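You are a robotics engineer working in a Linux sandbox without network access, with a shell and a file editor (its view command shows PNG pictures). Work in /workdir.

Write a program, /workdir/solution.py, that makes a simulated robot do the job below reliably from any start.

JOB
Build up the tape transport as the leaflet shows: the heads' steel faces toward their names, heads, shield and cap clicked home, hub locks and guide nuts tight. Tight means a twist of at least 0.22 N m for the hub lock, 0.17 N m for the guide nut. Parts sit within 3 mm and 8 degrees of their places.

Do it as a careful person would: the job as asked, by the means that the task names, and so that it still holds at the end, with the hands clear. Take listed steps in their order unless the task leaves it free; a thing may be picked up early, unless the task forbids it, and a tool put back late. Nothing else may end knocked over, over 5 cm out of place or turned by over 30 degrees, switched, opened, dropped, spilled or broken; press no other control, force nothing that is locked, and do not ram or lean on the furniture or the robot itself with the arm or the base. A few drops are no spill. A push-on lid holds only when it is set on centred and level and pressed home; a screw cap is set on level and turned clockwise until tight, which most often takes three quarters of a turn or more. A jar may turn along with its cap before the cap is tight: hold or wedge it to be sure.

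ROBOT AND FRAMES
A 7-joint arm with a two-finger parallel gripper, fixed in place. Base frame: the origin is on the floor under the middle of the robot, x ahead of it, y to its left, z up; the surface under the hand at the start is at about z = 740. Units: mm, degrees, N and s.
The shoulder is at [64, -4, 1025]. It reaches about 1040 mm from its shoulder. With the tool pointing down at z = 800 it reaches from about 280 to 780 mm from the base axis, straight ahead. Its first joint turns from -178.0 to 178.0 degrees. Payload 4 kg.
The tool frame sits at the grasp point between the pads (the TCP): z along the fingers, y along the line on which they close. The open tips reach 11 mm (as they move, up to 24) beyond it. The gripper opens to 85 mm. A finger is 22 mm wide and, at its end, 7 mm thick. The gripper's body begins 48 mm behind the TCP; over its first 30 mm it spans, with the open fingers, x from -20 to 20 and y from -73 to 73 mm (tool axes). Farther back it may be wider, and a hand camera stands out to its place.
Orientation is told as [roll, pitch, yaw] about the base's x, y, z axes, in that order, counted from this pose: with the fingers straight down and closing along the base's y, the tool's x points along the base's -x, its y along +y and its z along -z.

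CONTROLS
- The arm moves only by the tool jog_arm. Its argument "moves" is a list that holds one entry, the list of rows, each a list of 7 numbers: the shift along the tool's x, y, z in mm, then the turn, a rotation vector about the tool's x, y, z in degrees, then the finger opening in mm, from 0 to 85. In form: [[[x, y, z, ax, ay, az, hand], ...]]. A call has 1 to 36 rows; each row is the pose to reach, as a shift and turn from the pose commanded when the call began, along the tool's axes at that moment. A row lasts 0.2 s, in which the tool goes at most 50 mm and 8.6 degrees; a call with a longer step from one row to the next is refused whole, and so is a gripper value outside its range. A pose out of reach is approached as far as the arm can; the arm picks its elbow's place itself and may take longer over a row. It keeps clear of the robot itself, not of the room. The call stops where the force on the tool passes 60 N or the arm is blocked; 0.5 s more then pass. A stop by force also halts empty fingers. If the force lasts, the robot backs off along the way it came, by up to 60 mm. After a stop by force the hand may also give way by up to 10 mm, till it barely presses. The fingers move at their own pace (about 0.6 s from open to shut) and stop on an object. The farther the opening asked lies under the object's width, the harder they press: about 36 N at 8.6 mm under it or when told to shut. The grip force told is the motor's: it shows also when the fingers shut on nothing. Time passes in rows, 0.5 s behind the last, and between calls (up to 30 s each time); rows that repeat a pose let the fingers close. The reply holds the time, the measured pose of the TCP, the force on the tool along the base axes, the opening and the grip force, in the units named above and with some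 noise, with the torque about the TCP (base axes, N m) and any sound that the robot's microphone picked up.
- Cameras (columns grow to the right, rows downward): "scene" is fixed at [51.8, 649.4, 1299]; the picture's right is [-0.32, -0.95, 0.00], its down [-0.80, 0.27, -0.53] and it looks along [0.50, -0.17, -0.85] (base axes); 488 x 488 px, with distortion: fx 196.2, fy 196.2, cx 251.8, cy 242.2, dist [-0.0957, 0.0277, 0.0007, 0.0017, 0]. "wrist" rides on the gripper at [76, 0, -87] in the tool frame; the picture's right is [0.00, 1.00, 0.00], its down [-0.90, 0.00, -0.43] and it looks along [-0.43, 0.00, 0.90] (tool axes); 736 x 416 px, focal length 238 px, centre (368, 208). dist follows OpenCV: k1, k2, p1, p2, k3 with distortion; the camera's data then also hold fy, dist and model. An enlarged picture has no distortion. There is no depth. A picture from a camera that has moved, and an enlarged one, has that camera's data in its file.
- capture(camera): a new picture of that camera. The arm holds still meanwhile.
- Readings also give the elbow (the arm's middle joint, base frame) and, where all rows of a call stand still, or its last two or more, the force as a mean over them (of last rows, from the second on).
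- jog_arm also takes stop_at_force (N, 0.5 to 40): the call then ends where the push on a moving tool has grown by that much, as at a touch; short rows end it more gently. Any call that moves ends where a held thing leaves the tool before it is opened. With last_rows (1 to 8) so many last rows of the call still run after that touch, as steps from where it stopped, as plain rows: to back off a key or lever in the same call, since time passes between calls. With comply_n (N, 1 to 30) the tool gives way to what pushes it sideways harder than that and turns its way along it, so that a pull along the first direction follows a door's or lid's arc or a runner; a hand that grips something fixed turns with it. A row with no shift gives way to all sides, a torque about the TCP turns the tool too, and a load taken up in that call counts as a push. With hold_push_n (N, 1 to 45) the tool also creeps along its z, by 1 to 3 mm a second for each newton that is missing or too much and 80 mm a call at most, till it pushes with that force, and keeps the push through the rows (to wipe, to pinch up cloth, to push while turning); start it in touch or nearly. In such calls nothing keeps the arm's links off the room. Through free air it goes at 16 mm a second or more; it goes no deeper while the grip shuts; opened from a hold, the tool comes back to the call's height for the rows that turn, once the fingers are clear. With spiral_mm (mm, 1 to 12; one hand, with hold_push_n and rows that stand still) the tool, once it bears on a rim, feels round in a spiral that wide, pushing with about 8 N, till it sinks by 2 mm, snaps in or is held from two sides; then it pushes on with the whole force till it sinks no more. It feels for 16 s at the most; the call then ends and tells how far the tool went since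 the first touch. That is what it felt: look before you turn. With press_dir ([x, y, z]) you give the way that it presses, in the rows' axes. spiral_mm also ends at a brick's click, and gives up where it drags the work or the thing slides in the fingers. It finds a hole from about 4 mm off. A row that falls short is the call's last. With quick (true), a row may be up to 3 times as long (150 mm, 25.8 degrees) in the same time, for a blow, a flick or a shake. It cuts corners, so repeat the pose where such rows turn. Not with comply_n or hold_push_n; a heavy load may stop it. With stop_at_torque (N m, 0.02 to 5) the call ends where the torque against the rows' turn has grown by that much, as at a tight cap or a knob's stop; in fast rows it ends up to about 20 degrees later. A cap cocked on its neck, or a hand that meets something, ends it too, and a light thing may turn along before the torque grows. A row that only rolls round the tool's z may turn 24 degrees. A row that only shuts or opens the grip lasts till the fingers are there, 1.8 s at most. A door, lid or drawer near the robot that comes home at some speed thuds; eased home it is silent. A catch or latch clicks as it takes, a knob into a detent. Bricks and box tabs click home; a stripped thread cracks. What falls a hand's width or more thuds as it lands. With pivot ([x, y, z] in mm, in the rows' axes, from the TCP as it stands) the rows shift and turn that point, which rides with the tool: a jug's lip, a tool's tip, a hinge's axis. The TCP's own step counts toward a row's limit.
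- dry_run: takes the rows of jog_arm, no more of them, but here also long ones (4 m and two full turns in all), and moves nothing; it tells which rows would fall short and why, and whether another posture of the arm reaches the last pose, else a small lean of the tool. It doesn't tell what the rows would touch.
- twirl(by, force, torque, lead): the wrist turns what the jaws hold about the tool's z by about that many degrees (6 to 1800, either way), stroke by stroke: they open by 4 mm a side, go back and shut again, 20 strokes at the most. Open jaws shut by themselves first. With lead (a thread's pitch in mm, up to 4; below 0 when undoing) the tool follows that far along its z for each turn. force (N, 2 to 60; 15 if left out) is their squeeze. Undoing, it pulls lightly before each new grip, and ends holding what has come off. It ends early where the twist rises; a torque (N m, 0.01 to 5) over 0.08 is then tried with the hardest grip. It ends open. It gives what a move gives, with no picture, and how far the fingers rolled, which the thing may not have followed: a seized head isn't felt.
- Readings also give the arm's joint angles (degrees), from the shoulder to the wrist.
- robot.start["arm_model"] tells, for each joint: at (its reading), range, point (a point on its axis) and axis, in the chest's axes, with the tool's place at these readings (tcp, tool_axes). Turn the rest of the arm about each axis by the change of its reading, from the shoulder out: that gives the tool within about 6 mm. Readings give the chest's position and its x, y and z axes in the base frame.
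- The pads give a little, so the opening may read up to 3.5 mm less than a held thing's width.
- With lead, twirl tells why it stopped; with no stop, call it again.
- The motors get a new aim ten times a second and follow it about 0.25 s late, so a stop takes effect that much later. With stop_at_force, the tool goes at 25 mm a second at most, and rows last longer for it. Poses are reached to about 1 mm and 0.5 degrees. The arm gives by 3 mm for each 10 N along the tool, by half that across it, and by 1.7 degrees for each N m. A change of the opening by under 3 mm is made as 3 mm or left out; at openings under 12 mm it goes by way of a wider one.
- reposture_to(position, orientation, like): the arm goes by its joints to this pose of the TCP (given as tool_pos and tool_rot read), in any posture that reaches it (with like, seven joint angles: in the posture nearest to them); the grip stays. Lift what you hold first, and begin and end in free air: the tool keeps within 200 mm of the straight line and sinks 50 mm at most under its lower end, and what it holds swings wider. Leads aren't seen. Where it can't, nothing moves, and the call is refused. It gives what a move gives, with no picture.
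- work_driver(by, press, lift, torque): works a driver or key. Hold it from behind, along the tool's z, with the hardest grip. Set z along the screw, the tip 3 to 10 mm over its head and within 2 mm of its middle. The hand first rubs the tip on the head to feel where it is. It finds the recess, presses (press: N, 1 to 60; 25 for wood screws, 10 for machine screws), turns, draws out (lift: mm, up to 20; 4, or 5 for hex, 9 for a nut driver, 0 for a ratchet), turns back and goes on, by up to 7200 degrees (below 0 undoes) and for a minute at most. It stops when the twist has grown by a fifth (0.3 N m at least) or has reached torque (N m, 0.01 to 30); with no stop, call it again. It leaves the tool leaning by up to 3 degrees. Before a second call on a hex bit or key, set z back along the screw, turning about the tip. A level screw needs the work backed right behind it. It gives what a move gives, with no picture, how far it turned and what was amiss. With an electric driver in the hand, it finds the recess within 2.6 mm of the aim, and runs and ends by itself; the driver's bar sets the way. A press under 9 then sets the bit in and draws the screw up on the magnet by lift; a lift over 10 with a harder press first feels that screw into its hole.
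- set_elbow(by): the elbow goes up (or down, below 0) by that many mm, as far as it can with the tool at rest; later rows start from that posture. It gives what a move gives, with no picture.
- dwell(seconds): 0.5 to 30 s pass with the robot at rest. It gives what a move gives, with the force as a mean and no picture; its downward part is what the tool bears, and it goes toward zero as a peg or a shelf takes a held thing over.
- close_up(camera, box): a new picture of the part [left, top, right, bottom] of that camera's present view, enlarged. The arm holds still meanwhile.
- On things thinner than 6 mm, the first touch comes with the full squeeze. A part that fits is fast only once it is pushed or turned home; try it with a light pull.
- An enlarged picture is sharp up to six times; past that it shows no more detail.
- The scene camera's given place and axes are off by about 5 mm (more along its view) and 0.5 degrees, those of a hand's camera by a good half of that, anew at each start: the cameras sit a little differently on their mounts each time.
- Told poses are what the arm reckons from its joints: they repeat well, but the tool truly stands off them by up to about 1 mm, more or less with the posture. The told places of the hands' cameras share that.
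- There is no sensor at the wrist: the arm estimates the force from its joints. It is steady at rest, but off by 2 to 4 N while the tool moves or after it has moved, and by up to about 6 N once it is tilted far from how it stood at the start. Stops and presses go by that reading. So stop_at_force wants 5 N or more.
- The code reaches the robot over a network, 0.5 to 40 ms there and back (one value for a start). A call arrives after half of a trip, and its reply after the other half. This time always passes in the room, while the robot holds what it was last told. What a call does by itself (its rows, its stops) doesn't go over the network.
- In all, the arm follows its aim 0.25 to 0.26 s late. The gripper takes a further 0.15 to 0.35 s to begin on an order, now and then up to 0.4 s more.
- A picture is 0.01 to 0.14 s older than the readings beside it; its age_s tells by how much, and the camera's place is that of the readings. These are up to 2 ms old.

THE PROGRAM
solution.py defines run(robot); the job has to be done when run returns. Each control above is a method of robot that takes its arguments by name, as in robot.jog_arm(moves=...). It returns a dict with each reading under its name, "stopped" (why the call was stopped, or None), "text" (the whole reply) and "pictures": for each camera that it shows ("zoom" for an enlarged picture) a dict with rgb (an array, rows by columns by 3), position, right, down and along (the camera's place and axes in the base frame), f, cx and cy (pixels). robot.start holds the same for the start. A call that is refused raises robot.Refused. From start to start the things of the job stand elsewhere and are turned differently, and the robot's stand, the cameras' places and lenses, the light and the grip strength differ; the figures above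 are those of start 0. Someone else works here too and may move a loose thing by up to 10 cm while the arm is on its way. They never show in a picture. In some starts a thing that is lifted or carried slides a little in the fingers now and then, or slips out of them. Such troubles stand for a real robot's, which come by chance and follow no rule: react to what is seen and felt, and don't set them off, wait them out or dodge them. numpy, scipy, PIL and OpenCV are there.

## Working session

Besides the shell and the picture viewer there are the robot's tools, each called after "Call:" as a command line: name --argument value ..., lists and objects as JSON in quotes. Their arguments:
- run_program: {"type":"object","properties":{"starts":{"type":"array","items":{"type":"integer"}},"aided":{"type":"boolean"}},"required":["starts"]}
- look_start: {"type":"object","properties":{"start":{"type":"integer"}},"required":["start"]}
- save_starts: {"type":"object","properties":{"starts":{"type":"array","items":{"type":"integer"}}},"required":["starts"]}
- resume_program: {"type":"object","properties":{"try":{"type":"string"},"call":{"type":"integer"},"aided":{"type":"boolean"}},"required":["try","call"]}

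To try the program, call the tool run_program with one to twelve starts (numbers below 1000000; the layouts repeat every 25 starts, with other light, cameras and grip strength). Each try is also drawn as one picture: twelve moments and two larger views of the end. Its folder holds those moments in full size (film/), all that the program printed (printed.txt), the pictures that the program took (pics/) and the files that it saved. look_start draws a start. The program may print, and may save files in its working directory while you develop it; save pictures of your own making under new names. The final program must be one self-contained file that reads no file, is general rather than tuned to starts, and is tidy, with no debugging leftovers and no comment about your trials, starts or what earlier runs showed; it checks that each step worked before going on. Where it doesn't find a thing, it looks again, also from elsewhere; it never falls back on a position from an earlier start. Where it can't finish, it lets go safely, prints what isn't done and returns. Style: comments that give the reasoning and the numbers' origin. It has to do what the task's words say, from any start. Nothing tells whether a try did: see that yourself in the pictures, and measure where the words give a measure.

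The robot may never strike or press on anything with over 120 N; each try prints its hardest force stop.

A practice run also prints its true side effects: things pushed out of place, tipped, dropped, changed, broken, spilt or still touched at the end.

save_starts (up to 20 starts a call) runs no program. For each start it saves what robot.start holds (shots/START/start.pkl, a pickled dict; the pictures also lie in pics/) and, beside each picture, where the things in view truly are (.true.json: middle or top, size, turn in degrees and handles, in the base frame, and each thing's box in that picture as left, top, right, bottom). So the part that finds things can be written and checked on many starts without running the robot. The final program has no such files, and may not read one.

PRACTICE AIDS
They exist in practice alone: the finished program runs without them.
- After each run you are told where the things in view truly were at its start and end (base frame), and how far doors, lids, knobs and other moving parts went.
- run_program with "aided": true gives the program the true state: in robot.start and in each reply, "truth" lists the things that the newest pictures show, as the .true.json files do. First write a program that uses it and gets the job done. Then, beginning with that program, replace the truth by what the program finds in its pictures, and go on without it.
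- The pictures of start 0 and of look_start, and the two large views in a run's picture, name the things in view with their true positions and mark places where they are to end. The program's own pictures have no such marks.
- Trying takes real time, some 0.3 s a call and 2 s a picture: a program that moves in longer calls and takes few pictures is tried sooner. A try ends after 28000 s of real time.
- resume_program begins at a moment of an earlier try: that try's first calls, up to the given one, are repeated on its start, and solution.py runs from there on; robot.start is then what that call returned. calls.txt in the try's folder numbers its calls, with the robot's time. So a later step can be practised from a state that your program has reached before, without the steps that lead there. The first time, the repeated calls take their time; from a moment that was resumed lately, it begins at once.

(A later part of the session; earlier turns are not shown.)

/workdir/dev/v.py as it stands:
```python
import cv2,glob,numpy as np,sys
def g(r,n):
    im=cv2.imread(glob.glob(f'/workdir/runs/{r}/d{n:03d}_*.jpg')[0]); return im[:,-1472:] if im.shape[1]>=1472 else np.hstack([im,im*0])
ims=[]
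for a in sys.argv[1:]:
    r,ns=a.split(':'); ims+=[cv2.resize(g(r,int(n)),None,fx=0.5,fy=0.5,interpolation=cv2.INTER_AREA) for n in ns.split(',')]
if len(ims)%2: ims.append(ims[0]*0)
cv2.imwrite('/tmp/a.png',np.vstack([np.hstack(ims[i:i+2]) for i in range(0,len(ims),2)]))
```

Call:
run_program --starts '[79,81,87,82,91,50,52,55,58,64]'

```text
start 79: the program ran to its end; ended at 2051 s after 898 calls; force stops 0; side effects: none; picture: runs/054_start79/film.png
truly, at the start (base frame, mm): transport deck middle [495.0, 340.0, 794.0], turned -45.0 degrees; reel table middle [382.0, 587.0, 758.0], turned -45.0 degrees; hub adaptor middle [274.0, 687.0, 763.0], turned 154.0 degrees; guide flange middle [318.0, 491.0, 752.0], turned 140.0 degrees; guide flange middle [252.0, 472.0, 752.0], turned -161.0 degrees; guide sleeve middle [184.0, 576.0, 756.0], turned 21.0 degrees; reel table middle [742.0, 226.0, 758.0], turned -45.0 degrees; hub adaptor middle [922.0, 160.0, 760.0], turned -9.0 degrees; guide flange middle [596.0, -8.0, 749.0], turned -128.0 degrees; guide flange middle [819.0, -14.0, 744.0], turned 146.0 degrees; guide sleeve middle [728.0, -2.0, 756.0], turned -30.0 degrees; pinch roller middle [817.0, 104.0, 756.0], turned -118.0 degrees; hub lock middle [157.0, 631.0, 755.0], turned 20.0 degrees; guide nut middle [284.0, 566.0, 754.0], turned -63.0 degrees; hub lock middle [673.0, 113.0, 756.0], turned 8.0 degrees; guide nut middle [768.0, 81.0, 754.0], turned -125.0 degrees
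truly, at the end (base frame, mm): transport deck middle [495.0, 340.0, 794.0], turned -45.0 degrees; reel table middle [471.0, 457.0, 801.0], turned -60.0 degrees; hub adaptor middle [612.0, 315.0, 812.0], turned 127.0 degrees; guide flange middle [356.0, 409.0, 796.0], turned 156.0 degrees; guide flange middle [355.0, 409.0, 820.0], turned -137.0 degrees; reel table middle [612.0, 315.0, 801.0], turned -30.0 degrees; hub adaptor middle [471.0, 457.0, 812.0], turned -22.0 degrees; guide flange middle [564.0, 200.0, 796.0], turned -169.0 degrees; guide flange middle [564.0, 200.0, 820.0], turned -60.0 degrees; guide sleeve middle [564.0, 200.0, 808.0], turned -13.0 degrees; pinch roller middle [486.0, 216.0, 801.0], turned -42.0 degrees; hub lock middle [471.0, 457.0, 839.0], turned -73.0 degrees; guide nut middle [355.0, 409.0, 836.0], turned -95.0 degrees; hub lock middle [613.0, 316.0, 839.0], turned 25.0 degrees; guide nut middle [565.0, 200.0, 836.0], turned -178.0 degrees; head shield middle [467.0, 326.0, 828.0], turned -45.0 degrees
Setback: the hub adaptor has moved
Setback: the hub adaptor is not where it was
Setback: the hub adaptor slipped out
Setback: the erase head slipped out
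Setback: the erase head slipped out
Setback: the erase head slipped out
Setback: the erase head is not on its seat
Setback: the erase head is not where it was
Setback: the guide flange slipped out
Setback: the guide flange slipped out
Setback: the guide flange is not on its seat
Setback: the guide flange is not where it was
Setback: the guide nut slipped out
Setback: the guide nut slipped out
Setback: the guide nut is not on its seat
Setback: the guide nut is not where it was
Setback: the guide nut slipped out
Setback: the guide nut is not on its seat
Setback: the guide nut is not where it was
All parts are fitted.

start 81: the program ran to its end; ended at 2110 s after 999 calls; force stops 0; side effects: none; picture: runs/054_start81/film.png
truly, at the start (base frame, mm): transport deck middle [495.0, 269.0, 794.0], turned -45.0 degrees; reel table middle [382.0, 516.0, 758.0], turned -45.0 degrees; hub adaptor middle [301.0, 630.0, 763.0], turned 83.0 degrees; guide flange middle [334.0, 440.0, 752.0], turned -45.0 degrees; guide flange middle [284.0, 489.0, 752.0], turned -45.0 degrees; guide sleeve middle [268.0, 424.0, 756.0], turned -45.0 degrees; reel table middle [742.0, 156.0, 758.0], turned -45.0 degrees; hub adaptor middle [889.0, 42.0, 763.0], turned -42.0 degrees; guide flange middle [520.0, -3.0, 749.0], turned -52.0 degrees; guide flange middle [864.0, 181.0, 744.0], turned -180.0 degrees; guide sleeve middle [824.0, -51.0, 750.0], turned 52.0 degrees; pinch roller middle [749.0, 22.0, 756.0], turned 37.0 degrees; hub lock middle [203.0, 545.0, 756.0], turned 132.0 degrees; guide nut middle [161.0, 567.0, 752.0], turned 49.0 degrees; hub lock middle [798.0, -133.0, 748.0], turned 19.0 degrees; guide nut middle [703.0, 65.0, 754.0], turned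 -142.0 degrees
truly, at the end (base frame, mm): transport deck middle [495.0, 269.0, 794.0], turned -45.0 degrees; reel table middle [471.0, 386.0, 801.0], turned -45.0 degrees; hub adaptor middle [471.0, 386.0, 812.0], turned 8.0 degrees; guide flange middle [355.0, 339.0, 796.0], turned -60.0 degrees; guide flange middle [355.0, 339.0, 820.0], turned -60.0 degrees; reel table middle [612.0, 245.0, 801.0], turned -30.0 degrees; hub adaptor middle [612.0, 245.0, 812.0], turned -64.0 degrees; guide flange middle [564.0, 129.0, 796.0], turned -173.0 degrees; guide flange middle [565.0, 129.0, 820.0], turned 120.0 degrees; pinch roller middle [487.0, 144.0, 801.0], turned 52.0 degrees; hub lock middle [471.0, 386.0, 839.0], turned 117.0 degrees; guide nut middle [355.0, 338.0, 836.0], turned -36.0 degrees; hub lock middle [613.0, 245.0, 839.0], turned 50.0 degrees; guide nut middle [565.0, 129.0, 836.0], turned -79.0 degrees; head shield middle [467.0, 255.0, 828.0], turned -45.0 degrees; roller cap middle [487.0, 144.0, 816.0], turned -131.0 degrees
Setback: the hub adaptor slipped out
Setback: the hub adaptor is not on its seat
Setback: the hub adaptor slipped out
Setback: the hub adaptor is not on its seat
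Setback: the hub adaptor slipped out
Setback: the hub adaptor slipped out
Setback: the record head slipped out
Setback: the record head is not on its seat
Setback: the record head is not where it was
Setback: the record head slipped out
Setback: the record head is not on its seat
Setback: the record head is not where it was
Setback: the shield slipped out
Setback: the guide flange slipped out
Setback: the guide flange is not on its seat
Setback: the guide flange is not where it was
Setback: the guide flange slipped out
Setback: the guide sleeve slipped out
Setback: the guide sleeve slipped out
Setback: the guide sleeve slipped out
Setback: the guide sleeve slipped out
Setback: the guide nut slipped out
Setback: the guide nut slipped out
Setback: the guide nut is not on its seat
Setback: the guide nut is not where it was
All parts are fitted.

start 87: the program ran to its end; ended at 2252 s after 1048 calls; force stops 0; side effects: none; picture: runs/054_start87/film.png
truly, at the start (base frame, mm): transport deck middle [528.0, 83.0, 791.0], turned 178.0 degrees; reel table middle [585.0, 395.0, 758.0], turned -90.0 degrees; hub adaptor middle [590.0, 540.0, 763.0], turned -43.0 degrees; guide flange middle [464.0, 370.0, 752.0], turned 39.0 degrees; guide flange middle [365.0, 587.0, 750.0], turned -35.0 degrees; guide sleeve middle [458.0, 430.0, 756.0], turned 84.0 degrees; reel table middle [585.0, -115.0, 758.0], turned -90.0 degrees; hub adaptor middle [646.0, -302.0, 761.0], turned -129.0 degrees; guide flange middle [715.0, -87.0, 744.0], turned -149.0 degrees; guide flange middle [506.0, -352.0, 744.0], turned -53.0 degrees; guide sleeve middle [592.0, -207.0, 756.0], turned -160.0 degrees; pinch roller middle [425.0, -347.0, 748.0], turned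 -146.0 degrees; hub lock middle [501.0, 488.0, 756.0], turned -140.0 degrees; guide nut middle [421.0, 469.0, 754.0], turned -162.0 degrees; hub lock middle [435.0, -193.0, 756.0], turned 17.0 degrees; guide nut middle [543.0, -200.0, 754.0], turned 98.0 degrees
truly, at the end (base frame, mm): transport deck middle [529.0, 83.0, 791.0], turned 178.0 degrees; reel table middle [428.0, 20.0, 800.0], turned 97.0 degrees; hub adaptor middle [428.0, 20.0, 811.0], turned -165.0 degrees; guide flange middle [383.0, 137.0, 796.0], turned -10.0 degrees; guide flange middle [383.0, 137.0, 820.0], turned 179.0 degrees; reel table middle [627.0, 14.0, 795.0], turned -76.0 degrees; hub adaptor middle [627.0, 14.0, 806.0], turned -84.0 degrees; guide flange middle [678.0, 129.0, 789.0], turned -152.0 degrees; guide flange middle [679.0, 129.0, 813.0], turned 5.0 degrees; guide sleeve middle [678.0, 129.0, 801.0], turned 160.0 degrees; pinch roller middle [450.0, 179.0, 799.0], turned -43.0 degrees; hub lock middle [428.0, 20.0, 838.0], turned 176.0 degrees; guide nut middle [383.0, 137.0, 836.0], turned -178.0 degrees; hub lock middle [628.0, 14.0, 833.0], turned 45.0 degrees; guide nut middle [679.0, 129.0, 830.0], turned 144.0 degrees; black erase head middle [582.0, 112.0, 799.0], turned 178.0 degrees
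Setback: the reel table slipped out
Setback: the hub adaptor slipped out
Setback: the record head slipped out
Setback: the guide flange slipped out
Setback: the guide flange is not on its seat
Setback: the guide flange is not where it was
Setback: the guide flange slipped out
Setback: the guide flange slipped out
Setback: the guide sleeve slipped out
Setback: the guide sleeve is not on its seat
Setback: the guide sleeve is not where it was
Setback: the guide sleeve slipped out
Setback: the guide sleeve is not on its seat
Setback: the guide sleeve is not where it was
Setback: the guide sleeve is not where it was
Setback: the guide sleeve slipped out
Setback: the guide sleeve is not on its seat
Setback: the guide sleeve is not where it was
Setback: the guide nut slipped out
Setback: the cap slipped out
Setback: the cap had to be pushed free
Setback: the cap had to be pushed free
Setback: the cap slipped out
Setback: the cap slipped out
Setback: the cap is not on its seat
Setback: the cap is not where it was
All parts are fitted.

start 82: the program ran to its end; ended at 2525 s after 1081 calls; force stops 0; side effects: none; picture: runs/054_start82/film.png
truly, at the start (base frame, mm): transport deck middle [424.0, 410.0, 794.0], turned -45.0 degrees; reel table middle [311.0, 658.0, 758.0], turned -45.0 degrees; hub adaptor middle [226.0, 770.0, 763.0], turned 6.0 degrees; guide flange middle [108.0, 764.0, 744.0], turned -126.0 degrees; guide flange middle [214.0, 631.0, 752.0], turned -45.0 degrees; guide sleeve middle [180.0, 559.0, 756.0], turned -87.0 degrees; reel table middle [672.0, 297.0, 758.0], turned -45.0 degrees; hub adaptor middle [839.0, 218.0, 762.0], turned -143.0 degrees; guide flange middle [757.0, 374.0, 744.0], turned 67.0 degrees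; guide flange middle [743.0, 235.0, 752.0], turned -135.0 degrees; guide sleeve middle [784.0, 109.0, 748.0], turned -108.0 degrees; pinch roller middle [747.0, 32.0, 748.0], turned -80.0 degrees; hub lock middle [189.0, 677.0, 756.0], turned 138.0 degrees; guide nut middle [126.0, 658.0, 754.0], turned -20.0 degrees; hub lock middle [694.0, 168.0, 756.0], turned 103.0 degrees; guide nut middle [671.0, 57.0, 754.0], turned -156.0 degrees
truly, at the end (base frame, mm): transport deck middle [424.0, 410.0, 794.0], turned -45.0 degrees; reel table middle [400.0, 527.0, 801.0], turned -60.0 degrees; hub adaptor middle [400.0, 527.0, 812.0], turned -9.0 degrees; guide flange middle [285.0, 480.0, 820.0], turned -125.0 degrees; reel table middle [542.0, 386.0, 801.0], turned -31.0 degrees; hub adaptor middle [542.0, 386.0, 812.0], turned -69.0 degrees; guide flange middle [494.0, 270.0, 820.0], turned 24.0 degrees; guide flange middle [494.0, 270.0, 796.0], turned -105.0 degrees; pinch roller middle [416.0, 286.0, 801.0], turned -34.0 degrees; hub lock middle [400.0, 528.0, 839.0], turned 133.0 degrees; guide nut middle [284.0, 480.0, 836.0], turned -26.0 degrees; hub lock middle [542.0, 386.0, 839.0], turned 133.0 degrees; guide nut middle [494.0, 270.0, 836.0], turned -124.0 degrees; head shield middle [396.0, 396.0, 828.0], turned -45.0 degrees; roller cap middle [416.0, 286.0, 816.0], turned 25.0 degrees; green bench mat middle [421.0, 407.0, 749.0], turned -45.0 degrees
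Setback: the hub lock slipped out
Setback: the erase head slipped out
Setback: the erase head slipped out
Setback: the erase head is not where it was
Setback: the play head slipped out
Setback: the play head slipped out
Setback: the play head slipped out
Setback: the guide flange slipped out
Setback: the guide flange is not on its seat
Setback: the guide flange is not where it was
Setback: the guide sleeve slipped out
Setback: the guide sleeve slipped out
Setback: the guide sleeve is not on its seat
Setback: the guide sleeve is not where it was
Setback: the guide sleeve slipped out
Setback: the guide sleeve slipped out
Setback: the guide nut slipped out
Setback: the guide nut slipped out
Setback: the cap slipped out
Setback: the cap slipped out
Setback: the cap slipped out
Setback: the cap is not on its seat
Setback: the cap is not where it was
Setback: the cap slipped out
All parts are fitted.

start 91: the program ran to its end; ended at 1857 s after 860 calls; force stops 0; side effects: none; picture: runs/054_start91/film.png
truly, at the start (base frame, mm): transport deck middle [424.0, 339.0, 794.0], turned -45.0 degrees; reel table middle [311.0, 587.0, 758.0], turned -45.0 degrees; hub adaptor middle [230.0, 688.0, 763.0], turned -69.0 degrees; guide flange middle [231.0, 490.0, 752.0], turned -140.0 degrees; guide flange middle [213.0, 560.0, 752.0], turned -45.0 degrees; guide sleeve middle [82.0, 587.0, 756.0], turned -169.0 degrees; reel table middle [672.0, 226.0, 758.0], turned -45.0 degrees; hub adaptor middle [853.0, 189.0, 755.0], turned -22.0 degrees; guide flange middle [732.0, 315.0, 744.0], turned 130.0 degrees; guide flange middle [748.0, 47.0, 752.0], turned 33.0 degrees; guide sleeve middle [790.0, 57.0, 750.0], turned -143.0 degrees; pinch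 roller middle [625.0, 103.0, 756.0], turned -74.0 degrees; hub lock middle [114.0, 645.0, 756.0], turned 109.0 degrees; guide nut middle [141.0, 519.0, 754.0], turned -176.0 degrees; hub lock middle [677.0, 68.0, 756.0], turned -24.0 degrees; guide nut middle [723.0, -63.0, 746.0], turned -74.0 degrees
truly, at the end (base frame, mm): transport deck middle [424.0, 340.0, 794.0], turned -45.0 degrees; reel table middle [400.0, 457.0, 801.0], turned -45.0 degrees; hub adaptor middle [400.0, 457.0, 812.0], turned -84.0 degrees; guide flange middle [285.0, 409.0, 796.0], turned -156.0 degrees; guide flange middle [284.0, 409.0, 820.0], turned -60.0 degrees; reel table middle [541.0, 316.0, 801.0], turned -30.0 degrees; hub adaptor middle [541.0, 316.0, 812.0], turned -53.0 degrees; guide flange middle [494.0, 200.0, 796.0], turned 175.0 degrees; guide flange middle [529.0, 207.0, 792.0], turned 132.0 degrees; guide sleeve middle [494.0, 200.0, 808.0], turned -83.0 degrees; pinch roller middle [416.0, 215.0, 801.0], turned -165.0 degrees; hub lock middle [400.0, 457.0, 839.0], turned 79.0 degrees; guide nut middle [284.0, 409.0, 836.0], turned -177.0 degrees; hub lock middle [541.0, 316.0, 835.0], turned 173.0 degrees; guide nut middle [592.0, 183.0, 760.0], turned -103.0 degrees; head shield middle [396.0, 325.0, 828.0], turned -45.0 degrees
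Setback: the reel table slipped out
Setback: the hub lock slipped out
Setback: the erase head slipped out
Setback: the play head slipped out
Setback: the play head is not on its seat
Setback: the guide nut has moved
Setback: the guide nut is not where it was
Setback: the pinch roller slipped out
Setback: the pinch roller is not on its seat
Setback: the pinch roller is not where it was
Setback: the pinch roller slipped out
Setback: the pinch roller is not on its seat
Setback: the pinch roller is not where it was
Setback: the pinch roller slipped out
Setback: the pinch roller is not on its seat
Setback: the pinch roller is not where it was
Setback: the cap slipped out
Setback: the cap slipped out
Setback: the cap is not on its seat
Setback: the cap is not where it was
Setback: the cap has moved
All parts are fitted.

start 50: the program ran to its end; ended at 1424 s after 728 calls; force stops 0; side effects: none; picture: runs/054_start50/film.png
truly, at the start (base frame, mm): transport deck middle [389.0, 375.0, 794.0], turned -45.0 degrees; reel table middle [276.0, 622.0, 758.0], turned -45.0 degrees; hub adaptor middle [186.0, 725.0, 763.0], turned 64.0 degrees; guide flange middle [214.0, 521.0, 752.0], turned -33.0 degrees; guide flange middle [178.0, 595.0, 752.0], turned -45.0 degrees; guide sleeve middle [143.0, 517.0, 756.0], turned 53.0 degrees; reel table middle [636.0, 262.0, 758.0], turned -45.0 degrees; hub adaptor middle [719.0, 179.0, 763.0], turned -45.0 degrees; guide flange middle [744.0, 322.0, 744.0], turned 88.0 degrees; guide flange middle [576.0, 130.0, 752.0], turned 172.0 degrees; guide sleeve middle [771.0, 274.0, 748.0], turned -89.0 degrees; pinch roller middle [636.0, 97.0, 756.0], turned -109.0 degrees; hub lock middle [141.0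, 637.0, 756.0], turned -75.0 degrees; guide nut middle [18.0, 602.0, 754.0], turned -110.0 degrees; hub lock middle [713.0, 78.0, 756.0], turned -19.0 degrees; guide nut middle [787.0, 143.0, 752.0], turned -101.0 degrees
truly, at the end (base frame, mm): transport deck middle [389.0, 375.0, 794.0], turned -45.0 degrees; reel table middle [365.0, 492.0, 801.0], turned -61.0 degrees; hub adaptor middle [365.0, 492.0, 812.0], turned 49.0 degrees; guide flange middle [249.0, 445.0, 820.0], turned -82.0 degrees; reel table middle [506.0, 351.0, 801.0], turned -30.0 degrees; hub adaptor middle [506.0, 351.0, 812.0], turned -15.0 degrees; guide flange middle [459.0, 235.0, 820.0], turned 79.0 degrees; guide flange middle [459.0, 235.0, 796.0], turned -172.0 degrees; guide sleeve middle [459.0, 235.0, 808.0], turned -135.0 degrees; pinch roller middle [381.0, 251.0, 801.0], turned -79.0 degrees; hub lock middle [365.0, 493.0, 839.0], turned -105.0 degrees; guide nut middle [249.0, 444.0, 836.0], turned -69.0 degrees; hub lock middle [507.0, 351.0, 839.0], turned 26.0 degrees; guide nut middle [459.0, 235.0, 836.0], turned 19.0 degrees; head shield middle [361.0, 361.0, 828.0], turned -45.0 degrees; roller cap middle [381.0, 251.0, 816.0], turned 45.0 degrees
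Setback: the reel table slipped out
Setback: the shield slipped out
Setback: the shield is not on its seat
Setback: the guide flange slipped out
Setback: the guide flange slipped out
Setback: the guide flange slipped out
Setback: the guide flange slipped out
Setback: the guide nut slipped out
All parts are fitted.

start 52: the program ran to its end; ended at 1955 s after 659 calls; force stops 0; side effects: none; picture: runs/054_start52/film.png
truly, at the start (base frame, mm): transport deck middle [436.0, 342.0, 791.0], turned 45.0 degrees; reel table middle [311.0, 587.0, 758.0], turned -45.0 degrees; hub adaptor middle [248.0, 670.0, 763.0], turned -33.0 degrees; guide flange middle [264.0, 480.0, 752.0], turned -127.0 degrees; guide flange middle [129.0, 580.0, 752.0], turned 144.0 degrees; guide sleeve middle [209.0, 588.0, 756.0], turned 171.0 degrees; reel table middle [670.0, 307.0, 758.0], turned 36.0 degrees; hub adaptor middle [754.0, 144.0, 763.0], turned -45.0 degrees; guide flange middle [589.0, 223.0, 752.0], turned 126.0 degrees; guide flange middle [880.0, 136.0, 744.0], turned 154.0 degrees; guide sleeve middle [840.0, 205.0, 748.0], turned -118.0 degrees; pinch roller middle [648.0, 37.0, 756.0], turned 144.0 degrees; hub lock middle [40.0, 550.0, 756.0], turned -28.0 degrees; guide nut middle [173.0, 622.0, 754.0], turned -158.0 degrees; hub lock middle [787.0, 25.0, 748.0], turned -57.0 degrees; guide nut middle [776.0, 219.0, 751.0], turned 47.0 degrees
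truly, at the end (base frame, mm): transport deck middle [436.0, 343.0, 791.0], turned 45.0 degrees; reel table middle [319.0, 320.0, 800.0], turned -61.0 degrees; hub adaptor middle [319.0, 320.0, 811.0], turned -123.0 degrees; guide flange middle [264.0, 480.0, 752.0], turned -127.0 degrees; guide flange middle [129.0, 580.0, 752.0], turned 144.0 degrees; guide sleeve middle [209.0, 588.0, 756.0], turned 171.0 degrees; reel table middle [461.0, 460.0, 796.0], turned 51.0 degrees; hub adaptor middle [462.0, 460.0, 807.0], turned -16.0 degrees; guide flange middle [589.0, 223.0, 752.0], turned 126.0 degrees; guide flange middle [880.0, 136.0, 744.0], turned 154.0 degrees; guide sleeve middle [840.0, 205.0, 748.0], turned -118.0 degrees; pinch roller middle [648.0, 37.0, 756.0], turned 144.0 degrees; hub lock middle [319.0, 320.0, 838.0], turned 17.0 degrees; guide nut middle [173.0, 623.0, 754.0], turned -158.0 degrees; hub lock middle [462.0, 461.0, 834.0], turned -13.0 degrees; guide nut middle [776.0, 219.0, 751.0], turned 48.0 degrees
Setback: the erase head slipped out
Setback: the erase head slipped out
Setback: the play head slipped out
Setback: the play head slipped out
Setback: the shield slipped out
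Setback: the shield is not on its seat
Setback: the shield had to be pushed free
Setback: the shield had to be pushed free
Setback: the shield had to be pushed free
Setback: the shield had to be pushed free
Setback: the shield had to be pushed free
Setback: the shield had to be pushed free
Setback: the shield had to be pushed free
Setback: the shield had to be pushed free
Setback: the shield had to be pushed free
Setback: the shield had to be pushed free
Setback: the shield had to be pushed free
Setback: the shield had to be pushed free
Setback: the shield had to be pushed free
Setback: the shield had to be pushed free
Setback: the shield had to be pushed free
Setback: the shield had to be pushed free
Setback: the shield had to be pushed free
Setback: the shield had to be pushed free
Not fitted: shield, guide flange, guide flange, guide sleeve, guide sleeve, guide flange, guide flange, guide nut, guide nut, pinch roller, cap

start 55: the program ran to its end; ended at 2155 s after 995 calls; force stops 0; side effects: none; picture: runs/054_start55/film.png
truly, at the start (base frame, mm): transport deck middle [452.0, 344.0, 791.0], turned -128.0 degrees; reel table middle [346.0, 552.0, 758.0], turned -45.0 degrees; hub adaptor middle [266.0, 650.0, 763.0], turned -58.0 degrees; guide flange middle [304.0, 464.0, 752.0], turned 148.0 degrees; guide flange middle [216.0, 507.0, 752.0], turned -84.0 degrees; guide sleeve middle [207.0, 438.0, 756.0], turned 127.0 degrees; reel table middle [707.0, 191.0, 758.0], turned -45.0 degrees; hub adaptor middle [790.0, 108.0, 763.0], turned -45.0 degrees; guide flange middle [754.0, 294.0, 744.0], turned -138.0 degrees; guide flange middle [723.0, 52.0, 752.0], turned 6.0 degrees; guide sleeve middle [901.0, 136.0, 748.0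], turned -120.0 degrees; pinch roller middle [757.0, -77.0, 748.0], turned -37.0 degrees; hub lock middle [177.0, 614.0, 756.0], turned -107.0 degrees; guide nut middle [108.0, 581.0, 753.0], turned -64.0 degrees; hub lock middle [822.0, -37.0, 748.0], turned -84.0 degrees; guide nut middle [665.0, 29.0, 754.0], turned -45.0 degrees
truly, at the end (base frame, mm): transport deck middle [453.0, 344.0, 791.0], turned -128.0 degrees; reel table middle [445.0, 225.0, 800.0], turned -67.0 degrees; hub adaptor middle [445.0, 225.0, 811.0], turned -108.0 degrees; guide flange middle [504.0, 491.0, 790.0], turned 141.0 degrees; guide flange middle [323.0, 257.0, 796.0], turned -107.0 degrees; guide sleeve middle [504.0, 492.0, 802.0], turned 92.0 degrees; reel table middle [567.0, 383.0, 796.0], turned -22.0 degrees; hub adaptor middle [567.0, 383.0, 807.0], turned -21.0 degrees; guide flange middle [754.0, 294.0, 744.0], turned -138.0 degrees; guide flange middle [723.0, 52.0, 752.0], turned 6.0 degrees; guide sleeve middle [901.0, 136.0, 748.0], turned -120.0 degrees; pinch roller middle [757.0, -77.0, 748.0], turned -37.0 degrees; hub lock middle [567.0, 384.0, 833.0], turned -144.0 degrees; guide nut middle [107.0, 581.0, 752.0], turned -67.0 degrees; hub lock middle [445.0, 225.0, 838.0], turned -33.0 degrees; guide nut middle [665.0, 29.0, 754.0], turned -45.0 degrees
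Setback: the hub adaptor slipped out
Setback: the hub adaptor slipped out
Setback: the hub lock slipped out
Setback: the hub lock slipped out
Setback: the hub lock slipped out
Setback: the hub lock slipped out
Setback: the hub lock slipped out
Setback: the erase head is not where it was
Setback: the erase head slipped out
Setback: the erase head slipped out
Setback: the guide sleeve slipped out
Setback: the guide sleeve is not where it was
Setback: the guide sleeve is not where it was
Setback: the guide sleeve is not where it was
Setback: the guide sleeve is not where it was
Setback: the guide sleeve is not where it was
Setback: the guide sleeve is not where it was
Setback: the guide sleeve is not where it was
Setback: the guide sleeve is not where it was
Setback: the guide sleeve is not where it was
Setback: the guide sleeve is not where it was
Setback: the guide sleeve has moved
Setback: the guide sleeve is not where it was
Setback: the guide sleeve is not where it was
Setback: the guide sleeve is not where it was
Setback: the guide sleeve is not where it was
Setback: the guide sleeve is not where it was
Setback: the guide sleeve is not where it was
Setback: the guide sleeve is not where it was
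Setback: the guide sleeve is not where it was
Setback: the guide sleeve is not where it was
Not fitted: guide sleeve, guide flange, guide flange, guide nut, guide nut, pinch roller, cap

start 58: the program ran to its end; ended at 2241 s after 743 calls; force stops 0; side effects: none; picture: runs/054_start58/film.png
truly, at the start (base frame, mm): transport deck middle [495.0, 269.0, 794.0], turned -45.0 degrees; reel table middle [382.0, 516.0, 758.0], turned -45.0 degrees; hub adaptor middle [267.0, 652.0, 763.0], turned 124.0 degrees; guide flange middle [321.0, 400.0, 752.0], turned 97.0 degrees; guide flange middle [284.0, 489.0, 752.0], turned -45.0 degrees; guide sleeve middle [209.0, 594.0, 756.0], turned -22.0 degrees; reel table middle [742.0, 156.0, 758.0], turned -45.0 degrees; hub adaptor middle [819.0, -119.0, 755.0], turned -131.0 degrees; guide flange middle [740.0, -149.0, 744.0], turned -133.0 degrees; guide flange middle [969.0, 44.0, 744.0], turned -154.0 degrees; guide sleeve middle [906.0, 64.0, 756.0], turned -153.0 degrees; pinch roller middle [649.0, 23.0, 756.0], turned -139.0 degrees; hub lock middle [230.0, 548.0, 756.0], turned -45.0 degrees; guide nut middle [220.0, 474.0, 754.0], turned -45.0 degrees; hub lock middle [815.0, 84.0, 756.0], turned -158.0 degrees; guide nut middle [862.0, -42.0, 746.0], turned 52.0 degrees
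truly, at the end (base frame, mm): transport deck middle [495.0, 269.0, 794.0], turned -45.0 degrees; reel table middle [471.0, 386.0, 801.0], turned -60.0 degrees; hub adaptor middle [471.0, 386.0, 812.0], turned -9.0 degrees; guide flange middle [321.0, 400.0, 752.0], turned 97.0 degrees; guide flange middle [284.0, 489.0, 752.0], turned -45.0 degrees; guide sleeve middle [209.0, 594.0, 756.0], turned -22.0 degrees; reel table middle [613.0, 245.0, 801.0], turned -15.0 degrees; hub adaptor middle [613.0, 245.0, 812.0], turned -115.0 degrees; guide flange middle [740.0, -149.0, 744.0], turned -133.0 degrees; guide flange middle [969.0, 44.0, 744.0], turned -154.0 degrees; guide sleeve middle [906.0, 64.0, 756.0], turned -153.0 degrees; pinch roller middle [649.0, 23.0, 756.0], turned -139.0 degrees; hub lock middle [471.0, 386.0, 839.0], turned -75.0 degrees; guide nut middle [220.0, 475.0, 754.0], turned -45.0 degrees; hub lock middle [612.0, 245.0, 839.0], turned -128.0 degrees; guide nut middle [862.0, -42.0, 746.0], turned 52.0 degrees
Setback: the reel table slipped out
Setback: the reel table is not on its seat
Setback: the reel table is not where it was
Setback: the hub adaptor slipped out
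Setback: the hub adaptor is not on its seat
Setback: the hub adaptor is not where it was
Setback: the record head slipped out
Setback: the record head is not on its seat
Setback: the record head is not where it was
Setback: the record head slipped out
Setback: the record head is not on its seat
Setback: the shield slipped out
Setback: the shield is not on its seat
Setback: the shield is not where it was
Setback: the shield had to be pushed free
Setback: the shield had to be pushed free
Setback: the shield had to be pushed free
Setback: the shield had to be pushed free
Setback: the shield had to be pushed free
Setback: the shield had to be pushed free
Setback: the shield had to be pushed free
Setback: the shield had to be pushed free
Setback: the shield had to be pushed free
Setback: the shield had to be pushed free
Setback: the shield had to be pushed free
Setback: the shield had to be pushed free
Setback: the shield had to be pushed free
Setback: the shield had to be pushed free
Setback: the shield had to be pushed free
Setback: the shield had to be pushed free
Setback: the shield had to be pushed free
Not fitted: shield, guide flange, guide flange, guide sleeve, guide sleeve, guide flange, guide flange, guide nut, guide nut, pinch roller, cap

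start 64: the program ran to its end; ended at 1748 s after 819 calls; force stops 0; side effects: none; picture: runs/054_start64/film.png
truly, at the start (base frame, mm): transport deck middle [334.0, -349.0, 794.0], turned -135.0 degrees; reel table middle [622.0, -276.0, 758.0], turned -135.0 degrees; hub adaptor middle [747.0, -188.0, 763.0], turned 176.0 degrees; guide flange middle [546.0, -228.0, 752.0], turned -135.0 degrees; guide flange middle [638.0, -42.0, 752.0], turned -133.0 degrees; guide sleeve middle [602.0, -73.0, 756.0], turned 38.0 degrees; reel table middle [262.0, -636.0, 758.0], turned -135.0 degrees; hub adaptor middle [149.0, -861.0, 755.0], turned 142.0 degrees; guide flange middle [360.0, -650.0, 744.0], turned -36.0 degrees; guide flange middle [-18.0, -689.0, 744.0], turned -152.0 degrees; guide sleeve middle [131.0, -602.0, 756.0], turned 61.0 degrees; pinch roller middle [229.0, -799.0, 748.0], turned -135.0 degrees; hub lock middle [690.0, -71.0, 753.0], turned -75.0 degrees; guide nut middle [523.0, -171.0, 754.0], turned 85.0 degrees; hub lock middle [175.0, -711.0, 756.0], turned 163.0 degrees; guide nut middle [253.0, -744.0, 751.0], turned -167.0 degrees
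truly, at the end (base frame, mm): transport deck middle [334.0, -350.0, 794.0], turned -135.0 degrees; reel table middle [451.0, -325.0, 801.0], turned -149.0 degrees; hub adaptor middle [451.0, -325.0, 812.0], turned 163.0 degrees; guide flange middle [404.0, -210.0, 796.0], turned -135.0 degrees; guide flange middle [403.0, -210.0, 820.0], turned -163.0 degrees; reel table middle [310.0, -467.0, 801.0], turned -120.0 degrees; hub adaptor middle [310.0, -466.0, 812.0], turned 73.0 degrees; guide flange middle [194.0, -419.0, 796.0], turned 17.0 degrees; guide flange middle [194.0, -419.0, 820.0], turned -168.0 degrees; pinch roller middle [209.0, -341.0, 801.0], turned 120.0 degrees; hub lock middle [451.0, -326.0, 839.0], turned -169.0 degrees; hub lock middle [310.0, -467.0, 839.0], turned -167.0 degrees; guide nut middle [194.0, -419.0, 836.0], turned 107.0 degrees; black erase head middle [349.0, -291.0, 803.0], turned -136.0 degrees; red record head middle [319.0, -321.0, 803.0], turned -136.0 degrees; green play head middle [289.0, -351.0, 803.0], turned -135.0 degrees
Setback: the hub adaptor slipped out
Setback: the hub adaptor slipped out
Setback: the hub lock slipped out
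Setback: the play head slipped out
Setback: the shield did not lie right between the fingers
Setback: the guide flange slipped out
Setback: the guide sleeve slipped out
Setback: the guide sleeve is not on its seat
Setback: the guide sleeve is not where it was
Setback: the guide sleeve had to be pushed free
Setback: the guide sleeve is not where it was
All parts are fitted.
```

```bash
cd /workdir; python3 dev/s.py 054_start91 | sed -n '/guisle/,$p' | cut -c1-190
```

```text
089 guisle i0.89 h.74 p0.2 v.76 ok
094 guisle i0.76 up-0.00 L53/37 h.80 loc0.46(0.6,0.1) p-1.8 v.76 ok
099 guifla i0.72 h.80 p0.1 v.77 ok
104 guifla i0.71/0.41 h.85(1.9,1.1) loc0.63(1.1,0.0) p2.9 p2.8 v.79 ok
109 guinut i0.66 h.79 loc0.61(1.1,-0.1) p6.5 p6.4 v.76(-0.1,0.3,6.8) ok
114 guinut i0.68 l.01/.04
   SETBACK the guide nut has moved t=1331 call=623 F=[-0.4 0.7 1.7] w=39.1 [723.6 -63.4 808.1]
116 guinut i0.01/0.01 MV12 up0.26
   SETBACK the guide nut is not where it was t=1339 call=628 F=[-0.1 0.1 0.4] w=85.1 [702.2 -56.8 828.5]
    search; lacking {} d117_search
118 guinut i0.66 L5/0 h.70(1.8,3.4) loc0.63(1.1,-0.0) p9.1 p9.1 h.75(0.8,1.9) p7.6 p7.6 v.74(-0.2,-0.1,5.7) ok
125 pinrol i0.77
    TESTDROP pinch roller 7 13 [417.01 214.63 887.34]
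   SETBACK the pinch roller slipped out t=1424 call=676 F=[ 0.9 -0.9 3.2] w=26.9 the held thing left the tool [416.5 213.8 875.8]
   v.11(0.5,0.3,1.8)
   SETBACK the pinch roller is not on its seat t=1432 call=682 F=[ 0. -0.9 0.1] w=85.1 [394.8 208.2 883.1]
128 pinrol i0.19/0.11 MV41 up0.24
   SETBACK the pinch roller is not where it was t=1442 call=687 F=[-0.7 -0.3 0.8] w=84.9 [421.5 212.3 885.3]
    search; lacking {} d129_search
130 pinrol i0.75
    TESTDROP pinch roller 6 11 [416.58 214.38 874.95]
   SETBACK the pinch roller slipped out t=1495 call=706 F=[-0.1 -1.5 0.1] w=26.9 the held thing left the tool [416.4 214. 874.8]
   v.11(-0.3,-1.1,17.7)
   SETBACK the pinch roller is not on its seat t=1503 call=712 F=[ 0.3 -0.3 1.1] w=84.9 [394.7 208.2 881.3]
133 pinrol i0.25 MV56 up0.24
   SETBACK the pinch roller is not where it was t=1512 call=717 F=[0.7 0.7 1.5] w=84.9 [421.1 212.8 884.9]
    search; lacking {} d134_search
135 pinrol i0.81
    TESTDROP pinch roller 2 8 [423.73 211.39 880.56]
   SETBACK the pinch roller slipped out t=1576 call=736 F=[ 0.6 -0.4 2. ] w=27.6 the held thing left the tool [415.9 214.4 875.3]
   v.13(-0.0,-0.3,9.5)
   SETBACK the pinch roller is not on its seat t=1584 call=742 F=[ 1. -1.7 1. ] w=84.9 [394.6 209.9 881.5]
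138 pinrol i0.23 MV53 up0.24
   SETBACK the pinch roller is not where it was t=1593 call=747 F=[1. 0.2 1. ] w=84.9 [421.1 213.6 884.6]
    search; lacking {} d139_search
140 pinrol i0.81 h.72(0.7,1.9) p0.5 v.82 ok
145 cap i0.69/0.35 up0.88 L28/0 l.42/.57
    TESTDROP cap 6 29 [506.63 65.66 872.75]
   SETBACK the cap slipped out t=1695 call=789 F=[ 1.7 -1. 1.1] w=13.1 the held thing left the tool [500.8 78.8 871.8]
    search; lacking {} d147_search
148 cap i0.75/0.45 L4/0
    TESTDROP cap 5 11 [416.66 215.01 889.63]
   SETBACK the cap slipped out t=1733 call=808 F=[ 0.5 -0.8 1.2] w=12.9 the held thing left the tool [416.4 215.2 875.6]
   v.16
   SETBACK the cap is not on its seat t=1741 call=814 F=[0.6 0.3 0.5] w=85.1 [394.5 209.8 896.9]
151 cap i0.09/0.09 MV13 up0.95
   SETBACK the cap is not where it was t=1750 call=819 F=[0.6 0.4 1.9] w=85.1 [421. 213.6 900.1]
    search; lacking {} d152_search
153 cap i0.68/0.41 L4/0 l.00/.00
   SETBACK the cap has moved t=1802 call=832 F=[ 0.3 -1.4 1.5] w=37.3 [466.2 193.8 854.7]
155 cap i0.75/0.44 L8/8 h.74(-0.3,1.7) p1.2* p0.4 v.79(0.0,0.0,1.7) ok
```

```bash
cd /workdir; grep -n "d15[2-9]\|d160" runs/054_start91/log.txt | cut -c1-230; sed -n '/d152_search/,$p' runs/054_start91/log.txt | cut -c1-230 | head -30; python3 dev/v.py 054_start91:152 054_start91:153 054_start91:154 054_start91:155
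```

```text
375:  search; lacking {} d152_search
376:cap inspect 2 0.68 rival 0.41 (was 0.51) [468.1  193.43 788.93] moved [0.27 0.57 0.66] up [ 0.07 -0.    1.  ] d153_inspect t=1792 call=830 F=[0.8 0.9 2.5] w=85.1 
378:  last 0.00/0.00 [ 0.14 -0.39  0.  ] d154_last
380:cap inspect 2 0.75 rival 0.44 (was 0.68) [467.34 192.7  788.25] moved [-0.32 -0.76 -0.66] up [ 0. -0.  1.] d155_inspect t=1811 call=837 F=[0.1 0.7 1.5] w=85.1 
382:  last 0.82/0.82 [0.04 0.17 0.  ] d156_last
385:  hold 0.74 [-0.26 -0.02 -0.01] [0.   1.67 0.  ] d157_hold t=1834 call=845 F=[1.9 0.4 0.7] w=21.6 
386:  locate 0.59 [ 0.01 -0.04  0.01 -0.01  0.    0.03] d158_locate
391:  verify 0.79 [ 0.    0.01  1.68 -1.16 -2.53  0.  ] [0.77 0.79 0.76 0.32 0.24] d159_verify
  search; lacking {} d152_search
cap inspect 2 0.68 rival 0.41 (was 0.51) [468.1  193.43 788.93] moved [0.27 0.57 0.66] up [ 0.07 -0.    1.  ] d153_inspect t=1792 call=830 F=[0.8 0.9 2.5] w=85.1 
  plan c=0.6 lean 4/0 t=22 open=37 to deck hold [  0.     0.    26.03   0.   180.     0.  ]
  last 0.00/0.00 [ 0.14 -0.39  0.  ] d154_last
SETBACK the cap has moved t=1802 call=832 F=[ 0.3 -1.4  1.5] w=37.3  [466.2 193.8 854.7] 
cap inspect 2 0.75 rival 0.44 (was 0.68) [467.34 192.7  788.25] moved [-0.32 -0.76 -0.66] up [ 0. -0.  1.] d155_inspect t=1811 call=837 F=[0.1 0.7 1.5] w=85.1 
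  plan c=1.5 lean 8/8 t=22 open=37 to deck hold [  6.15   0.    27.23   0.   172.5    0.  ]
  last 0.82/0.82 [0.04 0.17 0.  ] d156_last
  down [-0.34  0.69  0.4  -0.27 -0.23 -0.02] t=1826 call=841 F=[0.6 0.  1.5] w=37.3 
  grip 22 t=1828 call=842 F=[0.5 0.  1.6] w=22.1  32.1
  hold 0.74 [-0.26 -0.02 -0.01] [0.   1.67 0.  ] d157_hold t=1834 call=845 F=[1.9 0.4 0.7] w=21.6 
  locate 0.59 [ 0.01 -0.04  0.01 -0.01  0.    0.03] d158_locate
  close [-0.04  0.01 -0.29] [ 0.43 -0.06  0.19]
  put left 1.2 [ 0.01 -0.01  1.21] t=1843 call=851 F=[0.1 0.1 6. ] w=21.6  
  push [-0.41 -0.1  -8.73] [-1.7, -2.2, 19.1] True 21.6
  put left 0.4 [ 0.31 -0.41  0.41] t=1846 call=853 F=[0.6 0.7 1.9] w=21.6  
  verify 0.79 [ 0.    0.01  1.68 -1.16 -2.53  0.  ] [0.77 0.79 0.76 0.32 0.24] d159_verify
  DONE t=1855 call=859 F=[ 0.8 -1.8  1. ] w=85.1  0.1 17:08:31 {}
```

View /tmp/a.png

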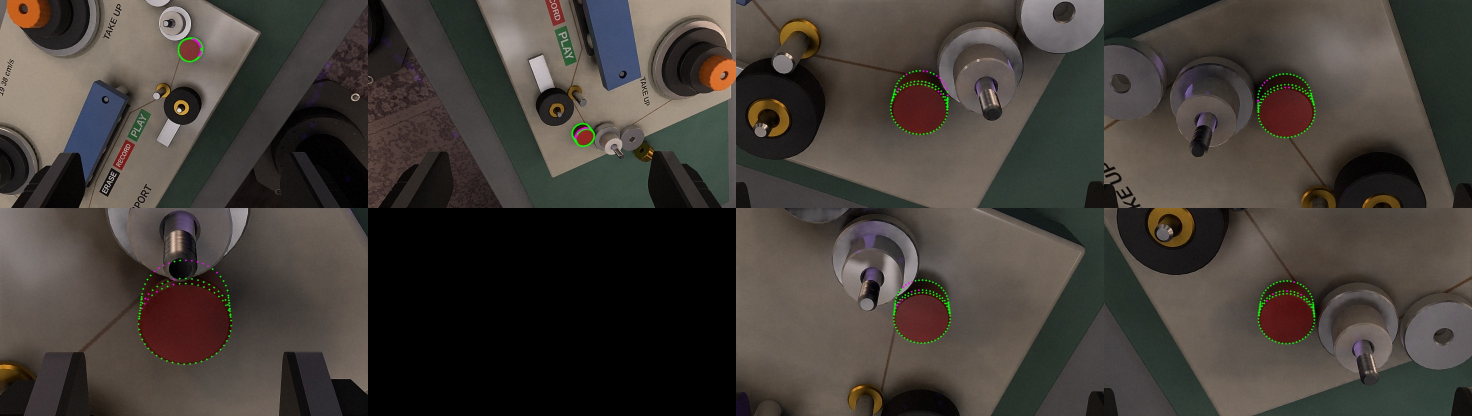

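```bash
cd /workdir; ls runs/054_start91/d1[012]*.jpg | tr '\n' ' ' | sed 's/runs\/054_start91\///g'; python3 dev/v.py 054_start91:108 054_start91:124 054_start91:129 054_start91:139 054_start91:147 054_start91:122;  sed -n '/d117_search/,/d125_insp/p' runs/054_start91/log.txt | cut -c1-200
```

```text
d100_last.jpg d101_hold.jpg d102_locate.jpg d103_verify.jpg d104_inspect.jpg d105_last.jpg d106_hold.jpg d107_locate.jpg d108_verify.jpg d109_inspect.jpg d110_last.jpg d111_hold.jpg d112_locate.jpg d113_verify.jpg d114_inspect.jpg d115_last.jpg d116_inspect.jpg d117_search.jpg d118_inspect.jpg d119_last.jpg d120_hold.jpg d121_locate.jpg d122_hold.jpg d123_locate.jpg d124_verify.jpg d125_inspect.jpg d126_last.jpg d127_verify.jpg d128_inspect.jpg d129_search.jpg   search; lacking {} d117_search
guide nut inspect 2 0.66 rival 0.00 (was 0.72) [ 677.37 -110.2   741.3 ] moved [-0.33  0.4   1.07] up [-0.09  0.    1.  ] d118_inspect t=1356 call=637 F=[-0.6 -2.4  0.1] w=85.1 
  plan c=0.6 lean 5/0 t=24.5 open=39.5 to deck hold [  0.     0.    26.89   0.   180.     0.  ]
  last 0.60/0.58 [ 0.99  0.05 -0.  ] d119_last
  down [ 0.13  0.18  0.17 -0.13 -0.12  0.02] t=1365 call=641 F=[-0.6 -0.3  0.1] w=39.6 
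  grip 24.5 t=1367 call=642 F=[-0.6 -0.3  0.2] w=23.9  26.5
  hold 0.70 [1.79 0.04 0.  ] [ 0.    3.38 -0.  ] d120_hold t=1372 call=645 F=[0.5 0.7 0.2] w=23.7 
  locate 0.63 [ 1.08  0.03 -0.01  0.01 -0.01 -0.  ] d121_locate
  close [-0.11 -0.19  0.74] [0.14 0.04 0.14]
  put left 9.1 [0.72 0.78 9.14] t=1376 call=648 F=[1.7 2.3 0.5] w=23.7 stopped in row 12: the force on the tool changed by as much as was asked; t 
  put left 9.1 [0.62 0.68 9.14] t=1378 call=649 F=[1.7 2.5 0.9] w=23.7 stopped in row 7: the force on the tool changed by as much as was asked; th 
  hold 0.75 [ 0.85 -0.1   2.67] [ 0.    1.85 -0.  ] d122_hold t=1380 call=651 F=[0.4 0.4 0.6] w=23.7 
  locate 0.60 [ 0.19 -0.05  0.    0.01 -0.01 -0.04] d123_locate
  close [ 0.55  0.09 -0.2 ] [-0.39 -0.12 -0.3 ]
  put left 7.6 [0.48 0.76 7.6 ] t=1390 call=657 F=[0.5 3.3 2.2] w=23.7 stopped in row 12: the force on the tool changed by as much as was asked; t 
  put left 7.6 [0.38 0.76 7.6 ] t=1391 call=658 F=[0.5 3.3 2.4] w=23.7 stopped in row 6: the force on the tool changed by as much as was asked; th 
  verify 0.74 [-0.16 -0.15  5.65 -1.01 -2.09 -0.  ] [0.73 0.74 0.74 0.74 0.73] d124_verify
  DONE t=1400 call=664 F=[0.2 0.  1.3] w=85.1  0.1 16:58:25 {}
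pinch roller inspect 2 0.77 rival 0.00 (was 0.74) [625.58 102.78 748.26] moved [-0.15 -0.14  0.06] up [-0. -0.  1.] d125_inspect t=1408 call=668 F=[ 0.4 -0.2  1.7] w=85.1 
```

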